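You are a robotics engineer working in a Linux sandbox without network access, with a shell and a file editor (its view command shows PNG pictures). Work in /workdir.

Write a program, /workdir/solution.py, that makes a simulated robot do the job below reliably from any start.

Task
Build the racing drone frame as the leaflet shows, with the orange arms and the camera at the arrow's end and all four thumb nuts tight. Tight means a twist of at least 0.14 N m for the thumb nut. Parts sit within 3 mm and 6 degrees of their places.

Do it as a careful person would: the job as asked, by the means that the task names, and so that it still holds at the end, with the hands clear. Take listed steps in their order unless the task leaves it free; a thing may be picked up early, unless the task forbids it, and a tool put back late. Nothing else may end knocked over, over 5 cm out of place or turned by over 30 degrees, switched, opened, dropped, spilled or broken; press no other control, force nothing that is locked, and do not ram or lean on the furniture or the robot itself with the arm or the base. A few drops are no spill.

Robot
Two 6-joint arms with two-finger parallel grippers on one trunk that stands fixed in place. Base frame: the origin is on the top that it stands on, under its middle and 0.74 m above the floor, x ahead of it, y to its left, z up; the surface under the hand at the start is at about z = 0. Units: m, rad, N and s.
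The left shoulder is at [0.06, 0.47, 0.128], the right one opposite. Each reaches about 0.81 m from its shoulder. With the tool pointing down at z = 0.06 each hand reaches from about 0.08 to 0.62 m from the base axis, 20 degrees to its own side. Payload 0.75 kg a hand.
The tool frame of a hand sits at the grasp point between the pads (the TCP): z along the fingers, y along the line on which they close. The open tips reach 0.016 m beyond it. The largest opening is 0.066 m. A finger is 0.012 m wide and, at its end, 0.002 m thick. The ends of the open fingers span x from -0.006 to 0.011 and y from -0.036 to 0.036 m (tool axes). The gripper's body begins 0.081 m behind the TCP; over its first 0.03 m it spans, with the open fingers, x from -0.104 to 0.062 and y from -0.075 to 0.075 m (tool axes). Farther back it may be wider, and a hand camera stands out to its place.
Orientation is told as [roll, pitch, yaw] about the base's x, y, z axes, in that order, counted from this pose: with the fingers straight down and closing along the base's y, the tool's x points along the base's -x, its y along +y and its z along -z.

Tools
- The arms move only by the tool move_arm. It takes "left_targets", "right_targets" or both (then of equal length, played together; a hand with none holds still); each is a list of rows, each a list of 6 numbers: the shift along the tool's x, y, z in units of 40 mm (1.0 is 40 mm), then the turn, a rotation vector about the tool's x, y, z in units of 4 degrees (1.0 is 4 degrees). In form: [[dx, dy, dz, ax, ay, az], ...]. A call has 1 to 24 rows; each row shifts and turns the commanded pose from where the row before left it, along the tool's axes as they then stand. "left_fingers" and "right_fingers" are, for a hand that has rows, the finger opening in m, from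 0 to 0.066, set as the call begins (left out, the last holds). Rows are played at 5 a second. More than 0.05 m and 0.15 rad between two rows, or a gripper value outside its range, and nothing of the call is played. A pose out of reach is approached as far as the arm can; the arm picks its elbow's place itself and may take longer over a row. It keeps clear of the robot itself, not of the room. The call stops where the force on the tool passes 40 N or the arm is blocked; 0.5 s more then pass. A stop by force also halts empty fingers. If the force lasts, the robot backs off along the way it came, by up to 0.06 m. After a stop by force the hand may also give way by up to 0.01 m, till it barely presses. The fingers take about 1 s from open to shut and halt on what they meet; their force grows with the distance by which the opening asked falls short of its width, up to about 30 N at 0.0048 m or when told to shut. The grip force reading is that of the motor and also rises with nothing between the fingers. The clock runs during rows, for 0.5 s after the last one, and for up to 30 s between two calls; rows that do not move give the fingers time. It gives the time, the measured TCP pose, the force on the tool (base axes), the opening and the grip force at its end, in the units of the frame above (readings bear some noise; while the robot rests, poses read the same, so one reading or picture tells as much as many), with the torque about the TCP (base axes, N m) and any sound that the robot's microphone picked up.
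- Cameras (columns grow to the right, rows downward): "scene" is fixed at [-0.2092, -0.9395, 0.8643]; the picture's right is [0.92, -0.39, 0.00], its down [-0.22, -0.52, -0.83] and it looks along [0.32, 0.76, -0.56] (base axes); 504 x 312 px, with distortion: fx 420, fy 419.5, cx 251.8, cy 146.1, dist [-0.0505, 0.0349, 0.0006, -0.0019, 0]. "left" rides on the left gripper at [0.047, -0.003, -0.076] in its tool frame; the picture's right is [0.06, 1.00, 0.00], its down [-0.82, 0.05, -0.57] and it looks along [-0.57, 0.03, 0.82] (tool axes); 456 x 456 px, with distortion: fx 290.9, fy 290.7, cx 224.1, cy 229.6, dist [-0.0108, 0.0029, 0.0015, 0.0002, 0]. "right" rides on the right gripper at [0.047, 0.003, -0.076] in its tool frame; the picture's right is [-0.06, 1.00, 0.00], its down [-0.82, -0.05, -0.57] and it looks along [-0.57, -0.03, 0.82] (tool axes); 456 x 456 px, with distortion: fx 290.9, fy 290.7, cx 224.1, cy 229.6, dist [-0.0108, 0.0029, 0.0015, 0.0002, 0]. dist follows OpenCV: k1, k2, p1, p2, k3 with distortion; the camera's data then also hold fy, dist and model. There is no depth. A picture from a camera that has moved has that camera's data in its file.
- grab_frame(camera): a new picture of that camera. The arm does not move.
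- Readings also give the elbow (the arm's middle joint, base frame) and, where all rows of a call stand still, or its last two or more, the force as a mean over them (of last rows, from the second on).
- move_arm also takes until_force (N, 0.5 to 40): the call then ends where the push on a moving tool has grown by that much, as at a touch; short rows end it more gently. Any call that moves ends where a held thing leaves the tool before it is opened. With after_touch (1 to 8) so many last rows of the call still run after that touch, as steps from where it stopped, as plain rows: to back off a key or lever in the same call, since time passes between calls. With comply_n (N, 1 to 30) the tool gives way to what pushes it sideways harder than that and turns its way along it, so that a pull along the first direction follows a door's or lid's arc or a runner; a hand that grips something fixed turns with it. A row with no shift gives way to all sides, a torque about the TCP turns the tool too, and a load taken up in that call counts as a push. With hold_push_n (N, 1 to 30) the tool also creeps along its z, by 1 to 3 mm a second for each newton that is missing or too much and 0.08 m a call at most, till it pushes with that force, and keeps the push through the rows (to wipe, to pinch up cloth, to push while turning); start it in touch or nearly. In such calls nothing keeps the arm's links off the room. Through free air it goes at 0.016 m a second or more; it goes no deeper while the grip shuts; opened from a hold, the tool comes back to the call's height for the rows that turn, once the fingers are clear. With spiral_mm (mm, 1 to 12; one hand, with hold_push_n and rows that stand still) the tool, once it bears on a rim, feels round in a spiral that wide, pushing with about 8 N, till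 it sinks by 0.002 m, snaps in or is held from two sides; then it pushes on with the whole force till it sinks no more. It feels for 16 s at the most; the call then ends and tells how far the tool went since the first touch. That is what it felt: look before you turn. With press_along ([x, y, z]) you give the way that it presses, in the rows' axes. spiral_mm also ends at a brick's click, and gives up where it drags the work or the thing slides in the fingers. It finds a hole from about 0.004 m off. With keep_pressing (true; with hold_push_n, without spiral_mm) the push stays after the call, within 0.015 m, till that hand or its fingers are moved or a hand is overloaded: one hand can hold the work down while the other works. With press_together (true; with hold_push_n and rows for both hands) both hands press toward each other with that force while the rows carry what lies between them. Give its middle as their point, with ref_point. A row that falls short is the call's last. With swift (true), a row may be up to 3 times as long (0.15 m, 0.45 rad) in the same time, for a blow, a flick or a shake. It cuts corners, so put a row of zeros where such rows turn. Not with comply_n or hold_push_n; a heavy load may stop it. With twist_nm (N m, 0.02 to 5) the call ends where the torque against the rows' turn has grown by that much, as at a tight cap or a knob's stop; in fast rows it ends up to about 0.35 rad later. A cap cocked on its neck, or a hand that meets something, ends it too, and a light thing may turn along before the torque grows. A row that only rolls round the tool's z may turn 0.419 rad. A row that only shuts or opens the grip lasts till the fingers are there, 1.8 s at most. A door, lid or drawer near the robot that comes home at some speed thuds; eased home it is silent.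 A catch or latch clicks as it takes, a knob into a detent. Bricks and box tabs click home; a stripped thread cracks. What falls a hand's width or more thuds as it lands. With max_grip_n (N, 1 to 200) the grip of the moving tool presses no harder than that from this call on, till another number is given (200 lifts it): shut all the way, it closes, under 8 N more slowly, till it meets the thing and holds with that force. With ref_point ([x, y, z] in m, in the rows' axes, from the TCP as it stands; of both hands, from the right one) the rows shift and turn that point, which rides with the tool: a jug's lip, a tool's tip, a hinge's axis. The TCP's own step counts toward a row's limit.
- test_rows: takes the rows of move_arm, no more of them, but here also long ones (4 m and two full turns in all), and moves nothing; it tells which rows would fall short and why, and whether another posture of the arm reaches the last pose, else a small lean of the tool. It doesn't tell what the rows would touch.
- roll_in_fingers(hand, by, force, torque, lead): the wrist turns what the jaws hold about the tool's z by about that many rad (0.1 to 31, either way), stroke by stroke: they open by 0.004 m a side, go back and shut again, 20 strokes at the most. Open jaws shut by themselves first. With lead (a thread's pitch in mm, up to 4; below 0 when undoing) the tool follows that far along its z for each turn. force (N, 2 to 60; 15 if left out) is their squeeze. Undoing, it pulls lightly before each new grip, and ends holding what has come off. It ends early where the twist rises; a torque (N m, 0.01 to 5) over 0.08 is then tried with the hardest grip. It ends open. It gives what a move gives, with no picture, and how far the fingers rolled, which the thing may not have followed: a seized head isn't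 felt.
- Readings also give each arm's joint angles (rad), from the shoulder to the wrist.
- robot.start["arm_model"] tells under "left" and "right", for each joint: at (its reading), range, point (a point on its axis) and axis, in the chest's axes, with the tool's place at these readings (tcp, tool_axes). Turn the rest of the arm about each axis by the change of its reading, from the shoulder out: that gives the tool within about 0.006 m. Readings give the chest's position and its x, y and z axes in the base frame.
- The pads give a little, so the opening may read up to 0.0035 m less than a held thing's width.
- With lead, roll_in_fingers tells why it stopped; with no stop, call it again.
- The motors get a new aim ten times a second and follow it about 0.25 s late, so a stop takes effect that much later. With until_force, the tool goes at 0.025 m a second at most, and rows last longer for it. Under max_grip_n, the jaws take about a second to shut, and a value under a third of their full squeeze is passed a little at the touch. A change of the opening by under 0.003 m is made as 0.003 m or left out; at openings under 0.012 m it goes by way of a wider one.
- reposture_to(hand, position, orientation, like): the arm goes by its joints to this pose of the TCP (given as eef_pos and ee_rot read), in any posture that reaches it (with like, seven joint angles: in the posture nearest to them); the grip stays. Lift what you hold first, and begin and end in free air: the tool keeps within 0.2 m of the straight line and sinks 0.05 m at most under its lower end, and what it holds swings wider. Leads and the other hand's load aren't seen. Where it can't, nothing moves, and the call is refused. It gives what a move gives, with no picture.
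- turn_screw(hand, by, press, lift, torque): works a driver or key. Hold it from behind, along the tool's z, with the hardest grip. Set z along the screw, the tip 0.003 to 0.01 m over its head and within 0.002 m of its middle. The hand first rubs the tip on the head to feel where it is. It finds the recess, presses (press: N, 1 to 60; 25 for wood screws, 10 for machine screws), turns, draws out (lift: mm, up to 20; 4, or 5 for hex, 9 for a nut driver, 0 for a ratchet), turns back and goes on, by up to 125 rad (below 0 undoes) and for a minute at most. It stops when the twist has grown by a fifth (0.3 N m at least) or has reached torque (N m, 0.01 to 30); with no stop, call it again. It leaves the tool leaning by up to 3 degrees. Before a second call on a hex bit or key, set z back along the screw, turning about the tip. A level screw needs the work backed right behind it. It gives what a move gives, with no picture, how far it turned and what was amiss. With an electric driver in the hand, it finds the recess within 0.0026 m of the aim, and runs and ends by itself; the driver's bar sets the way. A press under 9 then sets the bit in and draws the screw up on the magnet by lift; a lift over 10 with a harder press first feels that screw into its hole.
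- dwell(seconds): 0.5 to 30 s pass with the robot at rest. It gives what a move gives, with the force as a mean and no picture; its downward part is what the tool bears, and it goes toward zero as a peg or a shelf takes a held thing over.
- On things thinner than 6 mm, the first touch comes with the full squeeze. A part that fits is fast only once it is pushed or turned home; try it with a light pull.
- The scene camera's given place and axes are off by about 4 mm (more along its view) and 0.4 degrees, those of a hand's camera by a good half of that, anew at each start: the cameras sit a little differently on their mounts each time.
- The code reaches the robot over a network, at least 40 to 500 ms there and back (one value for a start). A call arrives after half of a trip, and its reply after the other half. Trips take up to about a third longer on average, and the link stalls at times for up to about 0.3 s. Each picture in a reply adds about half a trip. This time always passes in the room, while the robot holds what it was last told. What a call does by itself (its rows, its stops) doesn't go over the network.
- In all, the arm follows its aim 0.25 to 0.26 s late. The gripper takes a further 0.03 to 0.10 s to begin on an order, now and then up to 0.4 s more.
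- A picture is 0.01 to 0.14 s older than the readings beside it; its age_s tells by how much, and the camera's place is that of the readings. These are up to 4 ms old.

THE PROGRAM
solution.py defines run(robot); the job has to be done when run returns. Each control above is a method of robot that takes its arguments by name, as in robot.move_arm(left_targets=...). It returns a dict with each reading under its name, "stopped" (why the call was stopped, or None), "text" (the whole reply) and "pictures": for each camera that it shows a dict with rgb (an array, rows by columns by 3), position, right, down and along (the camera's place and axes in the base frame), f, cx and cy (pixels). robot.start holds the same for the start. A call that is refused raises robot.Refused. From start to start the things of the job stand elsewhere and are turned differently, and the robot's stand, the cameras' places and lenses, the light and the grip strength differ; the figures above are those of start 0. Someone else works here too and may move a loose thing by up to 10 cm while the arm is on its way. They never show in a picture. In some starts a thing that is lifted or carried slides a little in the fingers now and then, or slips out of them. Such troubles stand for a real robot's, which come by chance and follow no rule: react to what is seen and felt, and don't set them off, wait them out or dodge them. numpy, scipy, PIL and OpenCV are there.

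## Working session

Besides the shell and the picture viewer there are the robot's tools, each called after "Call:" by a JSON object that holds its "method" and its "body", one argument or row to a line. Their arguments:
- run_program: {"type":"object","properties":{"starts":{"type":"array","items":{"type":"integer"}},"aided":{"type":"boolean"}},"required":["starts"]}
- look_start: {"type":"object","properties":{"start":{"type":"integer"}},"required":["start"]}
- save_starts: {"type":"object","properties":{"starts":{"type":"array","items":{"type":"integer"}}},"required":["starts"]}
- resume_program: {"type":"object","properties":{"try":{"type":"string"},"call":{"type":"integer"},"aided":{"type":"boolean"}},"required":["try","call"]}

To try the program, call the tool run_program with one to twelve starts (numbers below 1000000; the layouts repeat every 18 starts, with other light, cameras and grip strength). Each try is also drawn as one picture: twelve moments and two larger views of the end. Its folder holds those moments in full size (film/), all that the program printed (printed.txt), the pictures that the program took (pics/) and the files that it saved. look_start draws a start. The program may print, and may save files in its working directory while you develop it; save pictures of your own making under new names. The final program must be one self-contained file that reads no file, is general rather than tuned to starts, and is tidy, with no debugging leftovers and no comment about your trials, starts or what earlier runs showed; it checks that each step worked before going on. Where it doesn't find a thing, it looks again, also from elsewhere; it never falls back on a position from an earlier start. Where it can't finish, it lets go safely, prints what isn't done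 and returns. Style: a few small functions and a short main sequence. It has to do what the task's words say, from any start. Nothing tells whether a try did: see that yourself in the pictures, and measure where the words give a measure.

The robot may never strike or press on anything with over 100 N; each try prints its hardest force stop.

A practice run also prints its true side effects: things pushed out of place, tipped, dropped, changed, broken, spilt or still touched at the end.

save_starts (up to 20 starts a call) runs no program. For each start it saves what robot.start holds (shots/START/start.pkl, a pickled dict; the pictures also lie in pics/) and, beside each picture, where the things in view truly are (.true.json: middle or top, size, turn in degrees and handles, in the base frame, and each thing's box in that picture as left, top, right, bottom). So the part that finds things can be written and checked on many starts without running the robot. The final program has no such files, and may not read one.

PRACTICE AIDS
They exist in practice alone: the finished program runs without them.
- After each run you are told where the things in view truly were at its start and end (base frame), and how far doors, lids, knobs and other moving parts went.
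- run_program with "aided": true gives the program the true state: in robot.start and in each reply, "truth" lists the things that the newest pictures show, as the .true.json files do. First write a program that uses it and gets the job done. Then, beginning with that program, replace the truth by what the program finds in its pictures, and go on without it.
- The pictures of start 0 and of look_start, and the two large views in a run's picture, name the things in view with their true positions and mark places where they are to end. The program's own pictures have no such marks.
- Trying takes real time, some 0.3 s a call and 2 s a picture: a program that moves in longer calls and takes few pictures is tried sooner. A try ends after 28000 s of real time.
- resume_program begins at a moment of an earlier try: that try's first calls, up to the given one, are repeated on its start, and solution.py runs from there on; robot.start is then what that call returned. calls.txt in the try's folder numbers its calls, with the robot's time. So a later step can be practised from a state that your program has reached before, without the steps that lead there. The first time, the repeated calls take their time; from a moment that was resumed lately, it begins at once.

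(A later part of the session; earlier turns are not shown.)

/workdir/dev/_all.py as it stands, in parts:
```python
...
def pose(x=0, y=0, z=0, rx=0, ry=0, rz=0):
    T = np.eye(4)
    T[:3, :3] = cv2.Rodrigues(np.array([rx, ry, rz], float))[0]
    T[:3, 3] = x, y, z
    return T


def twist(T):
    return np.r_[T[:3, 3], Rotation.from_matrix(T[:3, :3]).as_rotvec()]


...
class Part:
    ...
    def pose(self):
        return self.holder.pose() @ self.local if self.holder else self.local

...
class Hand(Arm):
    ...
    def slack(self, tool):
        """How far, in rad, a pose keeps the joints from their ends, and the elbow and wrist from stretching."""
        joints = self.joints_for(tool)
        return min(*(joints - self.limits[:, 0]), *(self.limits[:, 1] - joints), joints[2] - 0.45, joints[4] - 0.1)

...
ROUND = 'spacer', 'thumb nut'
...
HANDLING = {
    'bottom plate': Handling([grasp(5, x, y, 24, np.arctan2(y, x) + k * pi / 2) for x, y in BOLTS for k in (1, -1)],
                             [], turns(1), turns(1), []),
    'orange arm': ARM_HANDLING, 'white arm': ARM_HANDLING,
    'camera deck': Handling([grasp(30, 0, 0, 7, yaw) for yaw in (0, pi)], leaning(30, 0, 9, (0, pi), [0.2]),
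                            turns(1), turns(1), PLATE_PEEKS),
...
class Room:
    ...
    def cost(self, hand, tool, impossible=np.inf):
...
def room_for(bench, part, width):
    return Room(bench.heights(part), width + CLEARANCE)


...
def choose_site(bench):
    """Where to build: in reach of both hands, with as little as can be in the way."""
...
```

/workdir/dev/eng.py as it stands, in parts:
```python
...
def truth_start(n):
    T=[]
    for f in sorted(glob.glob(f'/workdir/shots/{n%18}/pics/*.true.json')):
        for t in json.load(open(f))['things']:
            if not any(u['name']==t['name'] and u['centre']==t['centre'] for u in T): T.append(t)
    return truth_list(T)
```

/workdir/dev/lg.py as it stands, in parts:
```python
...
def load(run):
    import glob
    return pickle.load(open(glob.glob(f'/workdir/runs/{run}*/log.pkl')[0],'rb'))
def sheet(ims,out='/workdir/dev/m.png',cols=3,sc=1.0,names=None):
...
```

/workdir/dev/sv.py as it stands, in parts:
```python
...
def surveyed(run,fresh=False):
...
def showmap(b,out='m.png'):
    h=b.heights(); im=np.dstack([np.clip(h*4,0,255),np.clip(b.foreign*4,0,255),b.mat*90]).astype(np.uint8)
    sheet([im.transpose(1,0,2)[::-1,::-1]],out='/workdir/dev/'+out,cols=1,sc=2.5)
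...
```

```bash
cd /workdir; cat src/h_plan.py src/i_moves.py
```

```text
# ---------------------------------------------------------------------------------- plans

Plan = namedtuple('Plan', 'part hand alias grasp goal')
CLEARANCE = 11  # how much wider than a part the fingers open
NEARBY = 110  # things this near a part may be in the gripper's way


def by_distance(bench, T):
    """The hands, the one with the nearer shoulder first."""
    return sorted(bench.hands, key=lambda hand: distance(T, pose(*hand.shoulder)))


def mounting_hands(bench, kind):
    """The hands that have to reach all seats of a kind."""
    return bench.hands[:1] if kind.endswith('arm') else bench.hands


def room_for(bench, part, width):
    return Room(bench.heights(part), width + CLEARANCE)


def best_plan(bench, part, grasps, goals):
    """The cheapest way to carry a part to one of the goals. Both they and the plan come with their cost."""
    plans = []
    for held in grasps:
        room = room_for(bench, part, held.width)
        for hand in bench.hands:
            taking, alias = cheapest((room.cost(hand, part.pose() @ alias @ held.tool), alias)
                                     for alias in HANDLING[part.kind].aliases)
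            if taking < np.inf:
                leaving, goal = cheapest(goals, lambda goal: room.cost(hand, goal @ held.tool))
                lean = norm((part.pose() @ alias @ held.tool)[:2, 2])
                effort = distance(part.pose(), pose(*hand.shoulder)) / 200 + 4 * lean
                plans.append((taking + leaving + effort, Plan(part, hand, alias, held, goal)))
    return cheapest(plans)


def seat_choices(kind, seat):
    """The turns at which a part may go on its seat, as (cost, pose) pairs."""
    if kind in ROUND:
        return [(abs(yaw), seat @ pose(rz=yaw)) for yaw in (0, -0.4, 0.4)]
    return [(0, seat @ alias) for alias in HANDLING[kind].aliases]


def motor_grips(yaws, leans):
    """Tool poses on an arm that are astride its motor, as (cost, pose) pairs. The first yaw and lean are best."""
    return [(abs(yaw - yaws[0]) + abs(lean - leans[0]), grasp(27, MOTOR, 0, 12, yaw, lean).tool)
            for yaw in yaws for lean in leans]


UPRIGHT_ON_MOTOR = motor_grips((pi, pi - 0.4, pi + 0.4), (0, 0.3, -0.3))


def site_cost(bench, site, room):
    """How awkward it is to build the frame there."""
    cost = 0
    for kind, seat in STEPS[:5] + STEPS[-4:]:
        for hand in mounting_hands(bench, kind):
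            cost += min(extra + room.cost(hand, choice @ held.tool, 20)
                        for extra, choice in seat_choices(kind, site @ seat) for held in HANDLING[kind].grasps)
    for _, seat in STEPS[:4]:
        cost += min(extra + room.cost(hand, site @ seat @ tool, 20) for extra, tool in UPRIGHT_ON_MOTOR for hand in bench.hands)
    return cost


def choose_site(bench):
    """Where to build: in reach of both hands, with as little as can be in the way."""
    fixed, plate = bench.heights(*bench.parts), bench.frame.pose()
    areas = [footprint(part.shape, part.pose()) for part in bench.loose()]
    sites = [pose(x, y) @ turn for x in range(200, 281, 20) for y in range(-30, 31, 15) for turn in turns(24)]
    options = []
    for site in [plate] * lies_flat(bench.frame) + sites:
        taken = footprint(FINISHED, site, 18)
        chores = sum((taken & area).any() for area in areas) + (site is not plate) + 10 * fixed[taken].any()
        options.append((2 * chores + norm(twist(inv(plate) @ site)[3:]) / 4, site))
    room = Room(fixed, 30)
    return cheapest(options, lambda site: site_cost(bench, site, room))[1]


def lies_flat(part):
    """Whether a part stands upright on the table itself."""
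    return bool(abs(part.pose()[2, 3]) < 2.5 and part.pose()[2, 2] > 0.998)


def parking_places(bench, part, avoided=()):
    """Free places, beside the site and far from the avoided parts, that are handy for mounting, as (cost, pose) pairs."""
    handling, free = HANDLING[part.kind], bench.bare & (bench.heights(part) == 0) & ~footprint(FINISHED, bench.site)
    for other in avoided:
        free &= ~footprint(other.shape, other.pose(), NEARBY)
    gaps = CELL * cv2.distanceTransform(free.astype(np.uint8), cv2.DIST_L2, 3)
    room, places = room_for(bench, part, handling.grasps[0].width), []
    lies = [turn @ rest for turn in turns(8) for rest in handling.rests[:1 if lies_flat(part) else None]]
    for x, y in np.mgrid[120:446:25, -450:451:25].reshape(2, -1).T:
        for place in (pose(x, y) @ lie for lie in lies):
            column, row = cells(apply(place, part.shape.edges[::5, :3])).T
            gap = gaps[row, column].min()
            if gap > 15:
                handy = min(room.cost(hand, place @ held.tool, 10)
                            for hand in mounting_hands(bench, part.kind) for held in handling.grasps)
                way = distance(place, part.pose()) + distance(place, bench.site)
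                places.append((handy + way / 200 + max(45 - gap, 0) / 12 + 2 * (~bench.mat[row, column]).mean()
                               + 3 * (1 - place[2, 2]), place))
    return places


# ---------------------------------------------------------------------------------- moves

def aloft(hand, tool, height):
    """A pose over this one at that height or more, drawn in to where the arm reaches."""
    T = tool.copy()
    T[2, 3] = max(T[2, 3], height)
    wrist = T[:3, 3] - WRIST_TO_TCP * T[:3, 2] - hand.shoulder
    T[:2, 3] -= wrist[:2] * max(1 - np.sqrt(594 ** 2 - wrist[2] ** 2) / norm(wrist[:2]), 0)
    return T


def travel(bench, hand, goal, opening=None):
    """Goes up, across by the lowest clear route, and down to the goal."""
    heights, routes = bench.heights(), []
    room = Room(heights + 15 * (heights > 0), OPEN, *(apply(p.local, p.shape.edges[::8, :3]) for p in bench.held(hand)))
    for height in (90, 130, 190):
        start, end = aloft(hand, hand.pose(), height), aloft(hand, goal, height)
        lane = [aloft(hand, pose(np.clip(T[0, 3], 200, 360) - T[0, 3]) @ T, height) for T in (start, end)]
        routes += [(height / 50, [start, end]), (height / 50 + 1, [start, *lane, end])]

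    def risk(route):
        return sum(room.cost(hand, T, 30) for a, b in zip(route, route[1:]) for T in leg(hand.shoulder, a, b)) / 3
    hand.go(*cheapest(routes, risk)[1], aloft(hand, goal, 0), opening=opening)


def rest(bench, *hands):
    """Sends hands up to their own sides."""
    for hand in hands:
        goal = pose(260, hand.shoulder[1], 250) @ DOWN
        if norm((hand.pose() - goal)[:3, 3]) > 60:
            travel(bench, hand, goal)


def make_way(bench, hand):
    rest(bench, *(other for other in bench.hands if other is not hand))


def grips(hand, part):
    """Whether the opening fits the part."""
    return -4 < hand.opening - part.width < 2


def take_hold(bench, plan):
    """Looks at the part from two heights and grips it."""
    part, hand = plan.part, plan.hand
    part.local, part.width, part.turned = part.local @ plan.alias, plan.grasp.width, 0

    def before(gap):
        return part.pose() @ plan.grasp.tool @ pose(z=-gap)
    make_way(bench, hand)
    travel(bench, hand, before(70), OPEN)
    bench.belief.loosen(part, ON_TABLE)
    bench.watch(hand, part)
    first_seen = part.pose()
    hand.go(before(28), opening=part.width + CLEARANCE)
    bench.watch(hand, part)
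    if distance(first_seen, part.pose()) > 5:
        raise Setback(f'the {part.kind} is being moved')
    hand.go(before(5))
    if hand.settle(before(0), 0.6) > 4:
        raise Setback(f'the fingers do not get around the {part.kind}')
    hand.grip(0)
    if not grips(hand, part):
        part.quality = 0
        raise Setback(f'the fingers missed the {part.kind}')


def pick(bench, plan):
    """Lifts a part and sees how it sits in the fingers."""
    part, hand = plan.part, plan.hand
    take_hold(bench, plan)
    local = inv(hand.pose()) @ part.pose()
    local[1, 3] = inv(plan.grasp.tool)[1, 3]
    part.place(hand, local, HELD)
    hand.go(pose(z=25) @ hand.pose())
    bench.watch(hand, part)


def lower(hand, part, goal):
    """Presses the held part lightly down onto its goal."""
    hand.go(pose(z=4) @ goal @ inv(part.local), learn=0.2)
    for push in (2, 4.5, 7):
        if push == 2 or (part.pose() - goal)[2, 3] > 1.3:
            hand.go(pose(z=-push) @ goal @ inv(part.local), learn=0)


def let_go(bench, hand, part, holder, where, sigmas):
    """Opens, draws back and sees that the part has stayed."""
    hand.grip(part.width + CLEARANCE)
    part.place(holder, where, sigmas)
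    hand.go(aloft(hand, hand.pose() @ pose(z=-45), 0))
    bench.watch(hand, *filter(None, (holder, part)))


def put(bench, hand, part, goal):
    travel(bench, hand, pose(z=20) @ goal @ inv(part.local))
    bench.watch(hand, part)
    lower(hand, part, goal)
    let_go(bench, hand, part, None, goal, 2 * ON_TABLE)


def carry(bench, plan):
    pick(bench, plan)
    put(bench, plan.hand, plan.part, plan.goal)


def thread_on(bench, hand, part, seat):
    """Feeds the held part over the bolt tips. Tells whether it went on."""
    tips, is_nut = BOLT_TIP - seat[2, 3], part.kind == 'thumb nut'

    def go(height, **options):
        hand.go(bench.frame.pose() @ pose(z=height) @ seat @ inv(part.local), **options)

    def error():
        step = bench.offset(part, seat)
        return norm(step[:2]) + 30 * abs(step[5]) * (part.kind not in ROUND), step[2]
    go(tips + 14)
    bench.watch(hand, bench.frame, part)
    go(tips + 7)
    go(tips + 3)
    bench.watch(hand, bench.frame, part)
    for _ in range(5):
        if error()[0] > 0.6:
            go(tips + 2.5)
    go(tips - 2, learn=0.3)
    go(tips - 7, learn=0)
    if error()[1] > tips - (1 if is_nut else 5):
        go(tips - 10, learn=0)
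    bench.nudge(0.25)
    bench.watch(hand, bench.frame, part)
    return error()[0] < 1.2 and error()[1] < tips if is_nut else error()[0] < 2.5 and error()[1] < tips - 4.5


def press_home(bench, hand, part, seat):
    """Slides the held part down where the bolts guide it, and swivels it a little if it stays on top of a pin."""
    guided = seat @ pose(*np.clip(bench.offset(part, seat)[:2], -0.5, 0.5))
    for swivel in (0, 0, 0.025, -0.025):
        hand.go(bench.frame.pose() @ pose(z=9) @ guided @ inv(part.local), learn=0.3)
        bench.nudge(0.25)
        bench.watch(hand, bench.frame, part)
        lower(hand, part, bench.frame.pose() @ guided @ pose(rz=swivel))
        bench.nudge(0.25)
        bench.watch(hand, bench.frame, part)
        if bench.offset(part, seat)[2] < (2.2 if part.kind.endswith('arm') else 4):
            return
    raise Setback(f'the {part.kind} does not go down to its seat')


def mount(bench, plan):
    """Brings the held part onto its seat and lets go of it there."""
    part, hand, frame = plan.part, plan.hand, bench.frame
    seat, is_nut = inv(frame.pose()) @ plan.goal, part.kind == 'thumb nut'
    clear = pose(z=BOLT_TIP - seat[2, 3] + 30) @ plan.goal @ inv(part.local)
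    room = room_for(bench, part, part.width)
    travel(bench, hand, clear @ min(HANDLING[part.kind].peeks, key=lambda peek: room.cost(hand, clear @ peek)))
    bench.belief.loosen(part, HELD / 3)
    bench.watch(hand, frame, part)
    if not any(thread_on(bench, hand, part, seat) for _ in range(4)):
        raise Setback(f'the {part.kind} does not go over the bolts')
    if not is_nut:
        press_home(bench, hand, part, seat)
    let_go(bench, hand, part, frame, seat @ pose(z=NUT_RISE * is_nut), HELD)
```

```bash
cd /workdir; cat src/j_nuts.py src/k_main.py
```

```text
# ---------------------------------------------------------------------------------- thumb nuts

NUT_GRASP = HANDLING['thumb nut'].grasps[0]
NUT_SEAT, NUT_RISE, PITCH = 43, 4.4, 0.8  # a nut on the bolt's tip is NUT_RISE over its seat
STROKE, FREE_RUN = 5.3, 36.6  # most of the wrist's range, and how far a nut turns to just short of its seat
TIGHT, SLIPPING = 0.18, 0.25  # N m: what is asked plus the reading's noise, and about where the pads slip
ARM_PLAY = 0.07  # how far a loose arm can swing on its pins
SWEEP = 135  # the radius that a turning gripper needs
Hold = namedtuple('Hold', 'corner hand other motor tool')


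def around_nut(hand, nut, roll):
    """The upright tool pose on a nut, with the wrist at this roll angle."""
    tool = pose(*nut.pose()[:3, 3]) @ NUT_GRASP.tool
    return tool @ pose(rz=roll - hand.joints_for(tool)[5])


def grip_nut(bench, hand, nut, roll):
    """Opens, winds the wrist back to this roll angle, centres on the nut and grips it."""
    hand.grip(nut.width + CLEARANCE)
    hand.roll(roll - hand.joints[5])
    bench.nudge(0.5)
    bench.watch(hand, nut)
    if (hand.pose() - around_nut(hand, nut, roll))[2, 3] > 10:
        hand.go(pose(z=6) @ around_nut(hand, nut, roll))
    hand.settle(around_nut(hand, nut, roll), 0.8)
    hand.grip(0)
    if not grips(hand, nut):
        raise Setback('the fingers missed the thumb nut')


def turn_nut(bench, hand, nut, angle, **options):
    before = hand.joints[5]
    hand.roll(angle, PITCH, **options)
    nut.turned += hand.joints[5] - before
    nut.local[2, 3] = max(nut.local[2, 3] - PITCH * (hand.joints[5] - before) / (2 * pi), NUT_SEAT)
    bench.belief.loosen(nut, HELD * (0.1, 0.1, 0.3, 0.1, 0.1, 0))


def long_stroke(bench, hand, nut, angle):
    """Spins the nut by that angle, or until it resists."""
    grip_nut(bench, hand, nut, -angle / 2)
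    turn_nut(bench, hand, nut, angle, twist_nm=0.1)


def firm_stroke(bench, hand, nut, roll, idle):
    """Turns the nut in small steps around that roll angle. Gives the highest torque that two steps agree on."""
    grip_nut(bench, hand, nut, roll - 0.45)
    torques, peak = [], 0
    while len(torques) < 7 and peak < SLIPPING and grips(hand, nut):
        turn_nut(bench, hand, nut, 0.13)
        torques.append(hand.torque - idle)
        peak = max(peak, sum(torques[-2:]) / 2)
    return peak


def idle_torque(hand):
    """What the wrist's own friction reads as."""
    torques = []
    for _ in range(10):
        hand.roll(0.13)
        torques.append(hand.torque)
    return np.mean(torques)


def draw_back(hand, opening):
    hand.grip(opening)
    hand.go(aloft(hand, hand.pose() @ pose(z=-50), 0))


def run_down(bench, nut):
    """Spins a nut most of the way down its bolt."""
    hand, nut.width = min(bench.hands, key=lambda hand: distance(hand.pose(), nut.pose())), NUT_GRASP.width
    make_way(bench, hand)
    travel(bench, hand, pose(z=35) @ around_nut(hand, nut, -STROKE / 2), nut.width + CLEARANCE)
    for _ in range(10):
        if nut.turned < FREE_RUN - 0.5:
            long_stroke(bench, hand, nut, min(STROKE, FREE_RUN - nut.turned))
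    draw_back(hand, nut.width + CLEARANCE)
    bench.nudge(0.5)
    bench.watch(hand, bench.frame, nut)


def slide_home(bench):
    """Turning the nuts walks the frame over the table. This slides it back by the top plate's knob."""
    frame = bench.frame
    walked = twist(inv(bench.home) @ frame.pose())
    if norm(walked[:2]) < 12 and abs(walked[5]) < 0.14:
        return
    knob = [grasp(22, 0, 0, 46, k * pi / 2) for k in range(4)]
    plan = best_plan(bench, frame, knob, [(0, frame.pose())])[1]
    if plan:
        take_hold(bench, plan)
        plan.hand.go(bench.home @ inv(frame.pose()) @ plan.hand.pose())
        let_go(bench, plan.hand, frame, None, bench.home, 2 * ON_TABLE)


def screw_down(bench, hand, nut, motor):
    """Tightens the nut until two strokes have reached the torque. The pads bear the push from the held motor."""
    x, y = (nut.pose() - motor)[:2, 3]
    across = (hand.joints_for(pose(*nut.pose()[:3, 3], rz=np.arctan2(y, x)) @ DOWN)[5] + pi / 2) % pi - pi / 2
    travel(bench, hand, pose(z=35) @ around_nut(hand, nut, across - 1.3), nut.width + CLEARANCE)
    idle, peaks = idle_torque(hand), []
    while sum(peak > TIGHT for peak in peaks) < 2:
        if len(peaks) > 20:
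            raise Setback('the thumb nut does not get tight')
        if len(peaks) > 4 and peaks[-1] < 0.06:
            long_stroke(bench, hand, nut, STROKE)
        peaks.append(firm_stroke(bench, hand, nut, across, idle))


def swing_of(bench, corner):
    """How far an arm is turned from the middle of its play."""
    return bench.offset(bench.fitted[corner], STEPS[corner][1])[5]


def grip_motor(bench, hand, corner, swing, tool):
    """Closes a hand on an arm's motor where it would be at that swing of the arm."""
    tool, frame = STEPS[corner][1] @ pose(y=9 * swing, rz=swing) @ tool, bench.frame
    make_way(bench, hand)
    travel(bench, hand, frame.pose() @ tool @ pose(z=-65), 50)
    bench.watch(hand, bench.fitted[corner])
    hand.go(frame.pose() @ tool @ pose(z=-8))
    if hand.settle(frame.pose() @ tool, 0.8) > 5:
        raise Setback('the fingers do not get around the motor')
    hand.grip(0)


def straighten(bench, corner):
    """Swings a loose arm into the middle of its play."""
    arm = bench.fitted[corner]
    room = Room(bench.heights(arm), 50)
    hand, tool = cheapest((extra + room.cost(hand, arm.pose() @ tool, 20) + rank, (hand, tool))
                          for rank, hand in enumerate(by_distance(bench, arm.pose() @ pose(MOTOR)))
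                          for extra, tool in UPRIGHT_ON_MOTOR)[1]
    for _ in range(3):
        if abs(swing_of(bench, corner)) > 0.02:
            grip_motor(bench, hand, corner, -0.005, tool)
            draw_back(hand, 50)
            bench.nudge(1)
            bench.watch(hand, bench.frame, arm)


def holds(bench, corner, motor):
    """The ways in which one hand can turn a nut while the other leans away from it on a motor, with their cost."""
    nut, arm = bench.fitted[4 + corner], bench.fitted[motor]
    x, y = -(pose(-MOTOR) @ inv(arm.pose()) @ nut.pose())[:2, 3]
    room = Room(bench.heights(arm, nut), 50)
    for hand, other in bench.hands, bench.hands[::-1]:
        turning = 10 * max(0.4 - hand.slack(around_nut(hand, nut, 0)), 0) + distance(nut.pose(), pose(*hand.shoulder)) / 100
        for extra, tool in motor_grips(np.arctan2(y, x) + (0, 0.4, -0.4), (0.5, 0.65, 0.8, 0.35)):
            points = room.outline(other, arm.pose() @ tool)
            gap = norm(points[points[:, 2] > 120, :2] - nut.pose()[:2, 3], axis=1).min()
            cost = extra + turning + room.cost(other, arm.pose() @ tool, 20) + max(SWEEP + 15 - gap, 0) / 5
            yield cost, Hold(corner, hand, other, motor, tool)


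def tighten(bench, hold, swing):
    """Tightens a nut while the other hand keeps the frame from turning."""
    nut = bench.fitted[4 + hold.corner]
    grip_motor(bench, hold.other, hold.motor, swing, hold.tool)
    screw_down(bench, hold.hand, nut, bench.fitted[hold.motor].pose() @ pose(MOTOR))
    draw_back(hold.hand, nut.width + CLEARANCE)
    draw_back(hold.other, 50)
    bench.nudge(1)
    bench.belief.loosen(nut, HELD * (0, 0, 2, 0, 0, 0))
    bench.watch(hold.hand, bench.frame, nut)
    if nut.local[2, 3] > NUT_SEAT + 3:
        raise Trouble('a thumb nut jams above its seat')
    bench.tight.append(hold.corner)


def tighten_first(bench):
    """The first nut clamps all arms but the opposite one. So they are set straight, and that one is held at its stop."""
    hold = cheapest(option for corner in range(4) for option in holds(bench, corner, corner ^ 2))[1]
    for corner in {0, 1, 2, 3} - {hold.motor}:
        straighten(bench, corner)
    tighten(bench, hold, ARM_PLAY)


def tighten_next(bench):
    """Tightens a further nut, holding the frame by an arm that is clamped."""
    loose = [bench.tight[0] ^ 2] if len(bench.tight) == 1 else []
    for corner in loose:
        straighten(bench, corner)
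    hold = cheapest(option for corner in range(4) for motor in range(4)
                    if corner not in bench.tight and motor not in (corner, *loose)
                    for option in holds(bench, corner, motor))[1]
    tighten(bench, hold, swing_of(bench, hold.motor))


# ---------------------------------------------------------------------------------- the steps

LOOKOUTS = (360, 480, -0.5), (380, 270, -1.05), (360, 180, 0), (180, 60, 2.1), (200, 240, 1.05)


def lookout(x, y, yaw, z=250):
    return pose(x, y, z, rz=yaw) @ DOWN @ pose(ry=0.26)


def all_lookouts(bench, turn=0.0):
    """Poses from which each hand looks over its half of the table."""
    return [(hand, lookout(x, side * y, side * (yaw + turn))) for hand, side in zip(bench.hands, (1, -1))
            for x, y, yaw in LOOKOUTS]


def survey(bench):
    for hand, tool in all_lookouts(bench):
        make_way(bench, hand)
        hand.go(tool)
        bench.scan(hand)


def find_lost(bench):
    """Looks for each lost part, first around its last place and then all over the table."""
    while bench.lost():
        part = bench.lost()[0]
        x, y = part.pose()[:2, 3]
        close = [(by_distance(bench, part.pose())[0], lookout(np.clip(x, 170, 380), y, yaw, 190)) for yaw in (0, 1.6, -1.6)]
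        wide = sorted(all_lookouts(bench, -0.7) + all_lookouts(bench, 0.7), key=lambda item: distance(item[1], part.pose()))
        for hand, tool in close + wide:
            if not part.quality and Room(bench.heights(), OPEN).cost(hand, aloft(hand, tool, 0)) < 3:
                make_way(bench, hand)
                travel(bench, hand, tool, OPEN)
                bench.seek(hand)
        if not part.quality:
            raise Trouble(f'the {part.kind} is not to be found')


def free_hands(bench):
    """Sets down what a hand still holds, and draws the hands back."""
    for hand in bench.hands:
        for part in bench.held(hand):
            if hand.opening > part.width / 2:
                room = room_for(bench, part, part.width)
                places = parking_places(bench, part) + [(100, part.pose())]
                put(bench, hand, part, cheapest(places, lambda place: room.cost(hand, place @ inv(part.local), 30))[1])
            else:
                part.holder, part.local, part.quality = None, part.pose(), 0
        if hand.pose()[2, 3] < 100:
            draw_back(hand, hand.opening + CLEARANCE)


def attempt(bench, step, *arguments):
    """Runs a step. After a setback it frees the hands, finds the parts again and starts the step over."""
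    for setbacks in range(8):
        try:
            if setbacks:
                free_hands(bench)
            find_lost(bench)
            return step(bench, *arguments)
        except Setback as setback:
            print(f'Trying again: {setback}.')
    raise Trouble('too many setbacks')


def park(bench, parts):
    """Carries one of these parts to a handy place, or else a neighbour that may be in the fingers' way."""
    neighbours = [other for other in bench.loose() if other not in parts
                  and any(distance(other.pose(), part.pose()) < NEARBY for part in parts)]
    for part in parts + neighbours:
        handling, places = HANDLING[part.kind], parking_places(bench, part, parts * (part in neighbours))
        plan = best_plan(bench, part, handling.grasps + handling.other_grasps, places)[1]
        if plan:
            return carry(bench, plan)
    raise Trouble(f'the {parts[0].kind} lies where no hand can take it')


def clear_site(bench, margin):
    """Carries away what lies where the frame is to grow."""
    taken = footprint(FINISHED, bench.site, margin)
    for _ in range(20):
        in_the_way = [part for part in bench.loose() if (taken & footprint(part.shape, part.pose())).any()]
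        if not in_the_way:
            return
        park(bench, in_the_way)
    raise Trouble('there is no room for the frame')


def place_plate(bench):
    """Clears a site that both hands reach well, and moves the bottom plate there."""
    bench.home = bench.site = choose_site(bench)
    clear_site(bench, 15)
    if not np.allclose(bench.site, bench.frame.pose(), atol=0.1):
        plan = best_plan(bench, bench.frame, HANDLING['bottom plate'].grasps, [(0, bench.site)])[1]
        if not plan:
            raise Trouble('the bottom plate lies where no hand can take it')
        carry(bench, plan)


def seated(bench, kind, seat):
    """The loose part of that kind which is seen on the seat, if any. A nut counts once it rests on the bolt."""
    limits = np.array([2.5, 2.5, 4.5 + NUT_RISE * (kind == 'thumb nut'), 0.1, 0.1, 0.2 if kind in ROUND else 0.08])
    for part in bench.loose(kind):
        if any((abs(bench.offset(part, seat @ alias)) < limits).all() for alias in HANDLING[kind].aliases):
            return part
    return None


def plan_mount(bench, kind, seat):
    """Chooses the handiest part of a kind. If none can go straight to the seat, one is shifted first."""
    for _ in range(5):
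        goals = seat_choices(kind, bench.frame.pose() @ seat)
        plan = cheapest(best_plan(bench, part, HANDLING[kind].grasps, goals) for part in bench.loose(kind))[1]
        if plan:
            return plan
        park(bench, bench.loose(kind))
    raise Trouble(f'no hand can bring the {kind} to its seat')


def fit_part(bench, kind, seat):
    """Puts a part of this kind on its seat. A nut is also run down its bolt."""
    if not seated(bench, kind, seat):
        bench.site = bench.frame.pose()
        clear_site(bench, 6)
        plan = plan_mount(bench, kind, seat)
        choice = inv(bench.frame.pose()) @ plan.goal
        pick(bench, plan)
        mount(bench, plan._replace(goal=bench.frame.pose() @ choice))
    part = seated(bench, kind, seat)
    if not part:
        raise Setback(f'the {kind} is not down on its seat')
    if not kind.endswith(('arm', 'nut')):
        bench.parts.remove(part)
        bench.frame.shape = Shape(bench.frame.shape.solids + placed(part.shape.solids, seat))
        return
    rise = (NUT_RISE - PITCH * part.turned / (2 * pi)) * (kind == 'thumb nut')
    part.place(bench.frame, seat @ pose(z=rise), (0.25, 0.25, 0.2, 0.004, 0.004, 0.02))
    part.play = ON_BOLT
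    if kind == 'thumb nut':
        run_down(bench, part)
    bench.fitted.append(part)


def run(robot):
    bench = Bench(robot)
    to_do = [('place the bottom plate', place_plate)]
    for kind, seat in STEPS:
        to_do += [(f'fit the {kind}', fit_part, kind, seat)] + [('slide the frame back', slide_home)] * (kind == 'thumb nut')
    to_do += [('tighten the first nut', tighten_first)] + [('tighten the next nut', tighten_next)] * 3
    try:
        survey(bench)
        while to_do:
            attempt(bench, *to_do[0][1:])
            to_do.pop(0)
        rest(bench, *bench.hands)
        print('The frame is built and its four thumb nuts are tight.')
    except (Trouble, Setback, robot.Refused) as trouble:
        print(f'Giving up: {trouble}. Not done: {", ".join(step[0] for step in to_do)}.')
        with suppress(Trouble, Setback, robot.Refused):
            free_hands(bench)
            rest(bench, *bench.hands)
```

```bash
cd /workdir; cat dev/wrap.py dev/eng.py dev/rp.py dev/sv.py; ls runs/021_start121; cat runs/021_start121/printed.txt | tail -20
```

```text
# ---- dev only
import pickle, time, traceback, sys
np.set_printoptions(precision=2,suppress=True,linewidth=170)
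class Rec:
    def __init__(s,robot): s.r=robot; s.start=robot.start; s.log=[]; s.Refused=robot.Refused; s.t0=time.time()
    def __getattr__(s,name):
        f=getattr(s.r,name)
        def g(**k):
            r=f(**k); s.log.append((name,k,r))
            if r.get('stopped') and 'torque grew' not in r['stopped']: ev('STOP',r['stopped'][:150])
            return r
        return g
    def dump(s):
        pickle.dump((s.start,s.log),open('log.pkl','wb')); print('calls',len(s.log),'pics',sum(e[0]=='grab_frame' for e in s.log),'real',round(time.time()-s.t0),'cpu',round(time.process_time()))
EV=[]; REC=[None]
def fmt(x):
    if isinstance(x,np.ndarray) and x.shape==(4,4): x=twist(x); return '(%.1f %.1f %.1f|%.2f %.2f %.2f)'%tuple(x)
    if isinstance(x,Part): return x.kind+'#%d'%(x.at.start//6-6)
    if isinstance(x,Hand): return x.side
    if isinstance(x,Plan): return 'plan(%s %s at %s grasp %s goal %s)'%(fmt(x.part),x.hand.side,fmt(x.part.pose()),fmt(x.grasp.tool),fmt(x.goal))
    if isinstance(x,Hold): return 'c%d %s motor %d lean %.2f yaw %.2f'%(x.corner,x.hand.side,x.motor,np.arccos(-x.tool[2,2]),np.arctan2(-x.tool[0,1],x.tool[1,1]))
    if isinstance(x,(Bench,View)) or callable(x): return ''
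    if isinstance(x,list): return '['+' '.join(map(fmt,x))+']'
    return '%.3f'%x if isinstance(x,float) else str(x)
def ev(*a): EV.append('%4d '%(len(REC[0].log) if REC[0] else 0)+' '.join(map(fmt,a)))
def traced(name,show=False):
    f=globals()[name]
    def g(*a,**k):
        if not show: ev('>',name,*a)
        try: r=f(*a,**k)
        except (Setback,Trouble) as e: ev('!',name,e); raise
        if show: ev('<',name,*a[1:],'=',r)
        return r
    globals()[name]=g
for n in 'pick put mount thread_on press_home let_go park fit_part tighten straighten grip_motor slide_home run_down screw_down free_hands place_plate grip_nut'.split(): traced(n)
for n in 'long_stroke firm_stroke idle_torque choose_site thread_on swing_of'.split(): traced(n,True)
_measure,_loosen,_scan,_settle=Bench.measure,Belief.loosen,Bench.scan,Hand.settle
def measure(s,hand,view,part,insist=False):
    Z0=part.seen_from(hand)[0]; m=_measure(s,hand,view,part,insist)
    if insist or (m is not None and m<GOOD_MATCH and sys._getframe(1).f_code.co_name=='watch' and False):
        d=twist(inv(Z0)@part.seen_from(hand)[0]); ev('     see',hand.side[0],part,m,'moved %.1f %.1f %.1f|%.0f %.0f %.0f'%(*d[:3],*d[3:]*1e3))
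    return m
def loosen(s,member,*a,**k):
    if sys._getframe(1).f_code.co_name=='absorb': ev('     SURPRISE',member)
    _loosen(s,member,*a,**k)
def scan(s,hand):
    _scan(s,hand); ev('scan',hand,hand.pose(),'lost:',s.lost())
_seek=Bench.seek
def seek(s,hand):
    was=s.lost(); _seek(s,hand); ev('seek',hand,hand.pose(),'lost:',s.lost(),'found:',[[p,p.pose(),p.quality] for p in was if p.quality])
Bench.seek=seek
def settle(s,goal,tol):
    n=len(REC[0].log); r=_settle(s,goal,tol); ev('     settle',len(REC[0].log)-n,r); return r
Bench.measure,Belief.loosen,Bench.scan,Hand.settle=measure,loosen,scan,settle
_offset=Bench.offset
def offset(s,part,seat):
    r=_offset(s,part,seat)
    if sys._getframe(1).f_code.co_name in('press_home',): ev('     offset',part,r.round(3))
    return r
Bench.offset=offset
_run=run
def run(robot):
    robot=REC[0]=Rec(robot)
    try: _run(robot)
    except Exception: traceback.print_exc(limit=-4)
    open('events.txt','w').write('\n'.join(EV)+'\n'); robot.dump()
import glob,pickle,json,time,sys
_src=''.join(open(f).read() for f in sorted(glob.glob('/workdir/src/[a-z]_*.py')))
open('/workdir/dev/_all.py','w').write(_src)
exec(compile(_src,'/workdir/dev/_all.py','exec'))
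from lg import sheet,load
np.set_printoptions(precision=3,suppress=True,linewidth=170)
def overlay(view,items,up,sc=2,crop=False):
    im=cv2.resize(np.clip(view.rgb,0,255).astype(np.uint8),None,fx=sc,fy=sc,interpolation=cv2.INTER_CUBIC); U=[]
    for i,(shape,Z) in enumerate(items):
        e=outline(view,shape,Z,items[:i]+items[i+1:],up)
        if not len(e.points): continue
        off,cl=edge_offsets(view,e,Z,2); u=view.pixels(apply(Z,e.points)); U.append(u)
        for p,o,c in zip(u,off,cl): cv2.circle(im,tuple((((p+.5)*sc-.5)*16).astype(int)),12,(0,255,0) if c>.4 and abs(o)<0.9 else (255,0,0),-1,cv2.LINE_AA,4)
    if crop and U:
        lo=np.clip(U[0].min(0)-10,0,456).astype(int)*sc; hi=np.clip(U[0].max(0)+10,0,456).astype(int)*sc; im=im[lo[1]:hi[1],lo[0]:hi[0]]
    return im
def truth_pose(t,kind):
    x,y=np.array(t['centre'][:2])*1e3; a=np.radians(t['yaw'])
    if kind=='bottom plate': return pose(x,y,rz=a-pi/2)@pose(-16)
    if kind=='camera deck': return pose(x,y,rz=a-pi/2)@pose(-9)
    if kind.endswith('arm'): return pose(x,y,rz=a)@pose(-34,0,1)@pose(ry=-0.03)
    if kind=='leaflet': return pose(x,y,rz=a+pi/2)
    return pose(x,y,rz=a)
def truth_list(things):
    arms=sorted([t for t in things if t['name']=='motor arm'],key=lambda t:t['centre'][0]); out=[]
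    for t in things:
        k=t['name']
        if k=='motor arm': k='orange arm' if arms.index(t)<2 else 'white arm'
        if k=='racing frame leaflet': k='leaflet'
        if k in SHAPES: out.append((k,truth_pose(t,k)))
    return out
def truth_start(n):
    T=[]
    for f in sorted(glob.glob(f'/workdir/shots/{n%18}/pics/*.true.json')):
        for t in json.load(open(f))['things']:
            if not any(u['name']==t['name'] and u['centre']==t['centre'] for u in T): T.append(t)
    return truth_list(T)
# exact replay of a run with its own code; dumps its trace
import sys,pickle,numpy as np,os
D='/workdir/runs/'+sys.argv[1]
exec(open(D+'/solution.py').read().split('# ---- dev only')[0])
st,L=pickle.load(open(D+'/log.pkl','rb'))
class Fake:
    class Refused(Exception): pass
    def __init__(s): s.start=st; s.i=0
    def __getattr__(s,name):
        def f(**k):
            n,k0,r=L[s.i]; s.i+=1; assert n==name,(s.i,n,name); return r
        return f
F=Fake(); NCALL=lambda:F.i
exec(open('/workdir/dev/tracer.py').read())
try: run(F)
except Exception as e: print('ended',repr(e))
pickle.dump(TR,open(D+'/trace.pkl','wb')); print(F.i,len(L),len(TR))
# replays a run's survey pictures with the present code, and pickles the bench
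from eng import *
import eng
class Fake:
    def __init__(s,st): s.start=st
def surveyed(run,fresh=False):
    st,L=load(run); r=Fake(st); b=Bench(r); H={h.side:h for h in b.hands}; n=0
    for name,k,rep in L:
        if name=='move_arm': H['left' if 'left_targets' in k else 'right'].take(rep)
        else:
            r.grab_frame=lambda camera: rep; b.scan(H[k['camera']]); n+=1
            if n==10: break
    del r.grab_frame
    for h in b.hands: h.aim=h.pose()
    return b
def showmap(b,out='m.png'):
    h=b.heights(); im=np.dstack([np.clip(h*4,0,255),np.clip(b.foreign*4,0,255),b.mat*90]).astype(np.uint8)
    sheet([im.transpose(1,0,2)[::-1,::-1]],out='/workdir/dev/'+out,cols=1,sc=2.5)
if __name__=='__main__':
    b=surveyed(sys.argv[1]); showmap(b)
    part=[p for p in b.parts if p.kind=='top plate'][0]; b.site=choose_site(b); print(twist(part.pose()),twist(b.site))
    room=room_for(b,part,22)
    for h in b.hands:
        print(h.side,[round(room.cost(h,part.pose()@a@HANDLING[part.kind].grasps[0].tool),1) for a in HANDLING[part.kind].aliases])
    P=parking_places(b,part); print(len(P),sorted(c for c,_ in P)[:5])
    pickle.dump((b.mat,b.foreign,[(p.kind,p.local) for p in b.parts]),open('/tmp/sv.pkl','wb'))
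calls.txt
events.txt
film
film.png
log.pkl
pics
printed.txt
solution.py
trace.pkl
Trying again: the spacer is not where it should be.
Giving up: no hand can bring the spacer to its seat. Not done: fit the spacer, fit the top plate, fit the thumb nut, fit the thumb nut, fit the thumb nut, fit the thumb nut, straighten arm 1, straighten arm 2, straighten arm 4, tighten nut 1, straighten arm 3, tighten nut 3, tighten nut 2, tighten nut 4.
calls 467 pics 140 real 745 cpu 137
```

```bash
cd /workdir/dev; export OMP_NUM_THREADS=1 OPENBLAS_NUM_THREADS=1; cat tracer.py | head -40; cat > t12.py <<'E'
from sv import *
b=surveyed('021_start121'); showmap(b)
for p in b.parts: print(p.kind,twist(p.pose())[[0,1,2,5]],round(p.quality,2))
b.site=b.home=choose_site(b)
sp=[p for p in b.parts if p.kind=='spacer' and p.pose()[0,3]<100][0]
for g in HANDLING['spacer'].grasps+HANDLING['spacer'].other_grasps:
    room=room_for(b,sp,12)
    for h in b.hands:
        print(h.side,[round(float(room.cost(h,sp.pose()@a@g.tool)),1) for a in HANDLING['spacer'].aliases[:16]])
print([round(b.hands[1].slack(sp.pose()@a@HANDLING['spacer'].grasps[0].tool),2) for a in HANDLING['spacer'].aliases[:16]])
E
python t12.py
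```

```text
# records the belief-level events of a run (exec'd after the program's source)
TR=[]; BENCH=[None]
def pid(x): return None if x is None else x.side if isinstance(x,Hand) else x.at.start
def snapshot(b):
    return dict(cov=b.belief.covariance.copy(),hands={h.side:(h.offset.copy(),h.drift.copy(),h.mount.copy(),h.joints.copy()) for h in b.hands},
                parts={pid(p):(pid(p.holder),p.local.copy(),p.quality) for p in b.parts})
def tr(*e):
    b=BENCH[0]
    if b: TR.append((NCALL(),[pid(p) for p in b.parts],*e))
def hook(owner,name,before=None,after=None):
    f=owner[name] if isinstance(owner,dict) else getattr(owner,name)
    def g(*a,**k):
        caller=sys._getframe(1).f_code.co_name; j=1
        while caller in ('g','loosen','<genexpr>','<lambda>'): j+=1; caller=sys._getframe(j).f_code.co_name
        if before: before(caller,*a,**k)
        r=f(*a,**k)
        if after: after(caller,r,*a,**k)
        return r
    owner.__setitem__(name,g) if isinstance(owner,dict) else setattr(owner,name,g)
def _scanned(c,r,b,*a,**k): BENCH[0]=b; tr('sync',snapshot(b))
hook(Bench,'scan',after=_scanned); hook(Bench,'seek',after=_scanned)
hook(Arm,'take',after=lambda c,r,h,reply: tr('take',h.side))
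hook(Hand,'view',after=lambda c,r,h: None)
hook(Bench,'watch',before=lambda c,b,h,*parts,**k: tr('watch',h.side,[pid(p) for p in parts],c,snapshot(b)))
hook(Belief,'loosen',before=lambda c,s,m,sig,*a,**k: c not in ('take','absorb','place','add') and tr('loosen',pid(m),np.array(sig),c))
hook(Part,'place',before=lambda c,p,holder,where,sig: c!='admit' and tr('place',pid(p),pid(holder),where.copy(),np.array(sig),c))
hook(globals(),'pick',before=lambda c,b,plan: tr('alias',pid(plan.part),plan.alias))
hook(globals(),'mount',before=lambda c,b,plan: tr('mount',pid(plan.part),inv(b.frame.pose())@plan.goal))
hook(globals(),'lower',after=lambda c,r,*a: tr('lower',pid(a[-2]),c,r))
hook(globals(),'turn_nut',after=lambda c,r,b,h,nut,*a,**k: tr('height',pid(nut),nut.local[2,3]))
bottom plate [345.458  94.06    0.091   0.172] 0.92
orange arm [223.909 443.026   1.091  -1.464] 0.95
orange arm [124.71  276.775   1.137   2.172] 0.9
white arm [286.794 458.14    0.971  -1.355] 0.96
white arm [345.306 245.608   0.976   1.096] 0.96
camera deck [332.538 -38.124  -0.06   -2.93 ] 0.93
spacer [ 355.536 -135.101    0.005    0.162] 1.0
spacer [205.324 123.185  -0.073   0.116] 0.96
spacer [218.255 266.753   0.001  -0.001] 1.0
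spacer [ 355.492 -135.033   -0.004    0.109] 0.95
top plate [178.125   1.381  -0.16    1.412] 0.97
thumb nut [ 181.537 -117.657    0.036   -0.026] 1.0
thumb nut [ 212.204 -159.546    0.019    0.056] 1.0
thumb nut [ 320.042 -204.113    0.001   -0.02 ] 0.97
thumb nut [ 281.076 -136.934    0.001    0.05 ] 1.0Traceback (most recent call last):
  File "/workdir/dev/t12.py", line 5, in <module>
    sp=[p for p in b.parts if p.kind=='spacer' and p.pose()[0,3]<100][0]
       ~~~~~~~~~~~~~~~~~~~~~~~~~~~~~~~~~~~~~~~~~~~~~~~~~~~~~~~~~~~~~~^^^
IndexError: list index out of range
```

```bash
cd /workdir; grep -n -E "scan|seek|park|!|pick" runs/021_start121/events.txt | cut -c1-250 | head -60
```

```text
1:   3 scan left (352.1 476.8 239.6|-0.72 -2.75 -0.04) lost: [bottom plate#0 orange arm#2 white arm#4 camera deck#5 spacer#6 spacer#7 spacer#8 spacer#9 top plate#10 thumb nut#11 thumb nut#12 thumb nut#13 thumb nut#14]
2:   5 scan left (376.3 271.1 257.5|-1.46 -2.53 -0.17) lost: [orange arm#2 camera deck#5 spacer#8 spacer#9 top plate#10 thumb nut#11 thumb nut#12 thumb nut#13 thumb nut#14]
3:   7 scan left (357.7 174.4 248.1|0.01 -2.87 0.01) lost: [orange arm#2 camera deck#5 spacer#8 spacer#9 top plate#10 thumb nut#11 thumb nut#12 thumb nut#13 thumb nut#14]
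4:  10 scan left (176.7 58.3 252.9|2.60 -1.47 0.35) lost: [camera deck#5 thumb nut#11 thumb nut#12 thumb nut#13 thumb nut#14]
5:  13 scan left (199.3 239.8 254.1|1.42 -2.54 0.22) lost: [camera deck#5 spacer#6 thumb nut#11 thumb nut#12 thumb nut#13 thumb nut#14]
6:  16 scan right (359.0 -479.3 253.0|0.70 -2.80 0.11) lost: [camera deck#5 spacer#6 thumb nut#12 thumb nut#13 thumb nut#14]
7:  18 scan right (372.1 -266.9 244.5|1.47 -2.50 0.21) lost: [camera deck#5 thumb nut#14]
8:  20 scan right (364.4 -176.4 250.4|0.02 -2.90 -0.01) lost: []
9:  23 scan right (181.7 -59.8 252.2|-2.61 -1.49 -0.37) lost: []
10:  26 scan right (199.9 -240.4 253.0|-1.43 -2.53 -0.22) lost: []
13:  26 > park  [camera deck#5 top plate#10]
14:  26 > pick  plan(camera deck#5 right at (332.9 -38.0 -0.1|-0.00 0.00 -2.93) grasp (0.0 0.0 23.0|0.00 3.14 0.00) goal (370.0 -25.0 0.0|-0.00 -0.00 -1.57))
23:  48 > park  [top plate#10]
24:  48 > pick  plan(top plate#10 left at (178.3 1.2 -0.2|-0.00 -0.00 1.41) grasp (0.0 0.0 21.5|0.00 3.14 0.00) goal (245.0 175.0 0.0|0.00 0.00 -0.79))
33:  70 > pick  plan(bottom plate#0 left at (345.7 93.9 0.4|0.00 0.00 0.17) grasp (-32.0 -32.0 40.0|1.20 2.90 -0.00) goal (200.0 0.0 0.0|0.00 0.00 0.00))
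43:  86 > pick  plan(orange arm#1 left at (223.6 442.7 1.1|-0.03 -0.03 -1.46) grasp (29.0 0.0 17.5|0.00 3.14 0.00) goal (232.8 31.7 4.0|-0.00 0.00 0.78))
73: 119 > pick  plan(orange arm#2 left at (124.0 275.6 1.1|0.04 -0.02 2.17) grasp (29.0 0.0 17.5|0.00 3.14 0.00) goal (229.2 -33.0 5.0|0.00 -0.00 -0.79))
98: 151 > pick  plan(white arm#3 left at (286.0 456.1 1.1|-0.03 -0.04 -1.35) grasp (29.0 0.0 17.5|0.00 3.14 0.00) goal (167.0 -34.3 4.8|0.00 -0.00 -2.38))
123: 182 > pick  plan(white arm#4 left at (344.7 244.5 0.8|0.02 -0.04 1.10) grasp (29.0 0.0 17.5|0.00 3.14 0.00) goal (168.1 29.6 4.8|-0.00 -0.00 2.34))
148: 212 > pick  plan(camera deck#5 right at (368.0 -26.3 -0.3|-0.00 -0.00 -1.57) grasp (0.0 0.0 23.0|-3.14 0.00 0.00) goal (200.2 -2.6 14.0|-0.00 -0.00 -0.02))
171: 241 > pick  plan(spacer#8 left at (218.6 265.9 -0.3|-0.00 -0.00 0.34) grasp (0.0 0.0 27.0|0.00 3.14 0.00) goal (233.0 28.8 17.1|-0.00 -0.00 0.77))
198: 279 > pick  plan(spacer#7 left at (204.8 120.7 0.0|-0.01 -0.00 0.10) grasp (0.0 0.0 27.0|0.00 3.14 0.00) goal (232.2 -35.4 17.2|-0.00 -0.00 -0.80))
225: 311 > pick  plan(spacer#6 right at (355.8 -136.2 -0.1|-0.00 -0.00 -0.23) grasp (0.0 0.0 27.0|0.00 3.14 0.00) goal (169.0 -34.6 16.8|0.00 -0.00 -2.38))
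253: 345 > pick  plan(spacer#9 right at (355.4 -135.9 -0.1|-0.00 -0.00 -0.12) grasp (0.0 0.0 27.0|0.00 3.14 0.00) goal (170.5 29.4 16.2|-0.00 -0.01 2.33))
255: 348 ! pick the spacer is not where it should be
256: 348 ! fit_part the spacer is not where it should be
258: 350 seek right (355.6 -137.3 189.3|-0.00 -2.88 0.00) lost: [spacer#9] found: []
259: 352 seek right (356.6 -136.0 191.7|2.11 -2.06 0.28) lost: [spacer#9] found: []
260: 355 seek right (355.9 -134.6 183.7|-2.11 -2.06 -0.26) lost: [spacer#9] found: []
261: 357 seek right (357.4 -182.8 254.2|0.98 -2.73 0.13) lost: [spacer#9] found: []
262: 359 seek right (362.0 -178.6 248.1|-0.97 -2.72 -0.13) lost: [spacer#9] found: []
263: 361 seek right (380.1 -271.7 250.2|2.26 -1.91 0.30) lost: [spacer#9] found: []
264: 363 seek right (379.8 -270.3 251.5|0.51 -2.84 0.06) lost: [spacer#9] found: []
265: 365 seek right (203.3 -241.5 252.3|-0.50 -2.85 -0.07) lost: [spacer#9] found: []
266: 367 seek right (198.0 -240.5 252.3|-2.27 -1.89 -0.31) lost: [] found: [[spacer#9 (77.1 -98.1 6.0|-1.78 0.70 1.78) 0.916]]
268: 367 > park  [spacer#9]
269: 367 > pick  plan(thumb nut#11 right at (182.1 -119.0 0.1|0.00 -0.00 0.06) grasp (0.0 0.0 20.5|0.00 3.14 0.00) goal (195.0 -100.0 0.0|0.00 0.00 0.00))
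279: 390 > park  [spacer#9]
280: 390 > pick  plan(thumb nut#11 right at (193.5 -100.6 0.0|0.00 -0.00 -0.01) grasp (0.0 0.0 20.5|0.00 3.14 0.00) goal (195.0 -100.0 0.0|0.00 0.00 0.00))
291: 409 > park  [spacer#9]
292: 409 > pick  plan(thumb nut#11 right at (195.4 -101.1 0.0|0.00 -0.00 -0.02) grasp (0.0 0.0 20.5|0.00 3.14 0.00) goal (195.0 -100.0 0.0|0.00 0.00 0.00))
304: 427 > park  [spacer#9]
305: 427 > pick  plan(thumb nut#11 right at (194.3 -100.6 0.0|-0.00 0.00 -0.00) grasp (0.0 0.0 20.5|0.00 3.14 0.00) goal (195.0 -100.0 0.0|0.00 0.00 0.00))
314: 446 > park  [spacer#9]
315: 446 > pick  plan(thumb nut#11 right at (194.7 -99.4 0.0|-0.00 0.00 0.03) grasp (0.0 0.0 20.5|0.00 3.14 0.00) goal (195.0 -100.0 0.0|0.00 0.00 0.00))
324: 464 ! fit_part no hand can bring the spacer to its seat
```

```bash
cd /workdir/dev; export OMP_NUM_THREADS=1 OPENBLAS_NUM_THREADS=1; cat > t13.py <<'E'
from eng import *
for k,T in truth_start(121):
    if k in ROUND: print(k,twist(T)[:2])
st,L=load('021_start121')
for t in L[366][2].get('truth',[]):
    if t['name'] in('spacer',): print({k:t[k] for k in t if k!='handles'})
ims=[L[i][2]['pictures'][L[i][1]['camera']]['rgb'] for i in (9,12,22,25,366,17,19)]
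sheet(ims,out='m.png',cols=4,sc=1)
E
python t13.py; cat lg.py
```

```text
spacer [207. 123.]
spacer [ 355. -136.]
spacer [ 69. -89.]
spacer [222. 267.]
thumb nut [ 212. -160.]
thumb nut [ 182. -117.]
thumb nut [ 281. -138.]
thumb nut [ 319. -205.]
{'name': 'spacer', 'centre': [0.233, -0.035, 0.028], 'size': [0.012, 0.012, 0.024], 'yaw': -76.0, 'tilt': 0, 'foot_top_z': [0.016, 0.04]}
{'name': 'spacer', 'centre': [0.169, -0.032, 0.028], 'size': [0.012, 0.012, 0.024], 'yaw': -139.0, 'tilt': 0, 'foot_top_z': [0.016, 0.04]}
{'name': 'spacer', 'centre': [0.069, -0.089, 0.012], 'size': [0.012, 0.012, 0.024], 'yaw': -72.0, 'tilt': 0, 'foot_top_z': [0.0, 0.024]}
{'name': 'spacer', 'centre': [0.235, 0.029, 0.028], 'size': [0.012, 0.012, 0.024], 'yaw': 149.0, 'tilt': 0, 'foot_top_z': [0.016, 0.04]}
import pickle,sys,numpy as np,cv2
sys.path.insert(0,'/workdir/dev')
from kin import *
np.set_printoptions(precision=4,suppress=True,linewidth=160)
def load(run):
    import glob
    return pickle.load(open(glob.glob(f'/workdir/runs/{run}*/log.pkl')[0],'rb'))
def sheet(ims,out='/workdir/dev/m.png',cols=3,sc=1.0,names=None):
    o=[]
    for i,im in enumerate(ims):
        im=np.ascontiguousarray(im[...,::-1]) if im.ndim==3 else cv2.cvtColor(im,cv2.COLOR_GRAY2BGR)
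        im=cv2.resize(im,None,fx=sc,fy=sc,interpolation=cv2.INTER_CUBIC if sc>1 else cv2.INTER_AREA)
        cv2.putText(im,str(names[i] if names else i),(3,12),0,0.45,(0,255,255),1); o.append(im)
    h=max(i.shape[0] for i in o); w=max(i.shape[1] for i in o)
    o=[cv2.copyMakeBorder(i,0,h-i.shape[0],0,w-i.shape[1],0) for i in o]
    while len(o)%cols: o.append(np.zeros_like(o[0]))
    cv2.imwrite(out,np.vstack([np.hstack(o[i:i+cols]) for i in range(0,len(o),cols)]))
```

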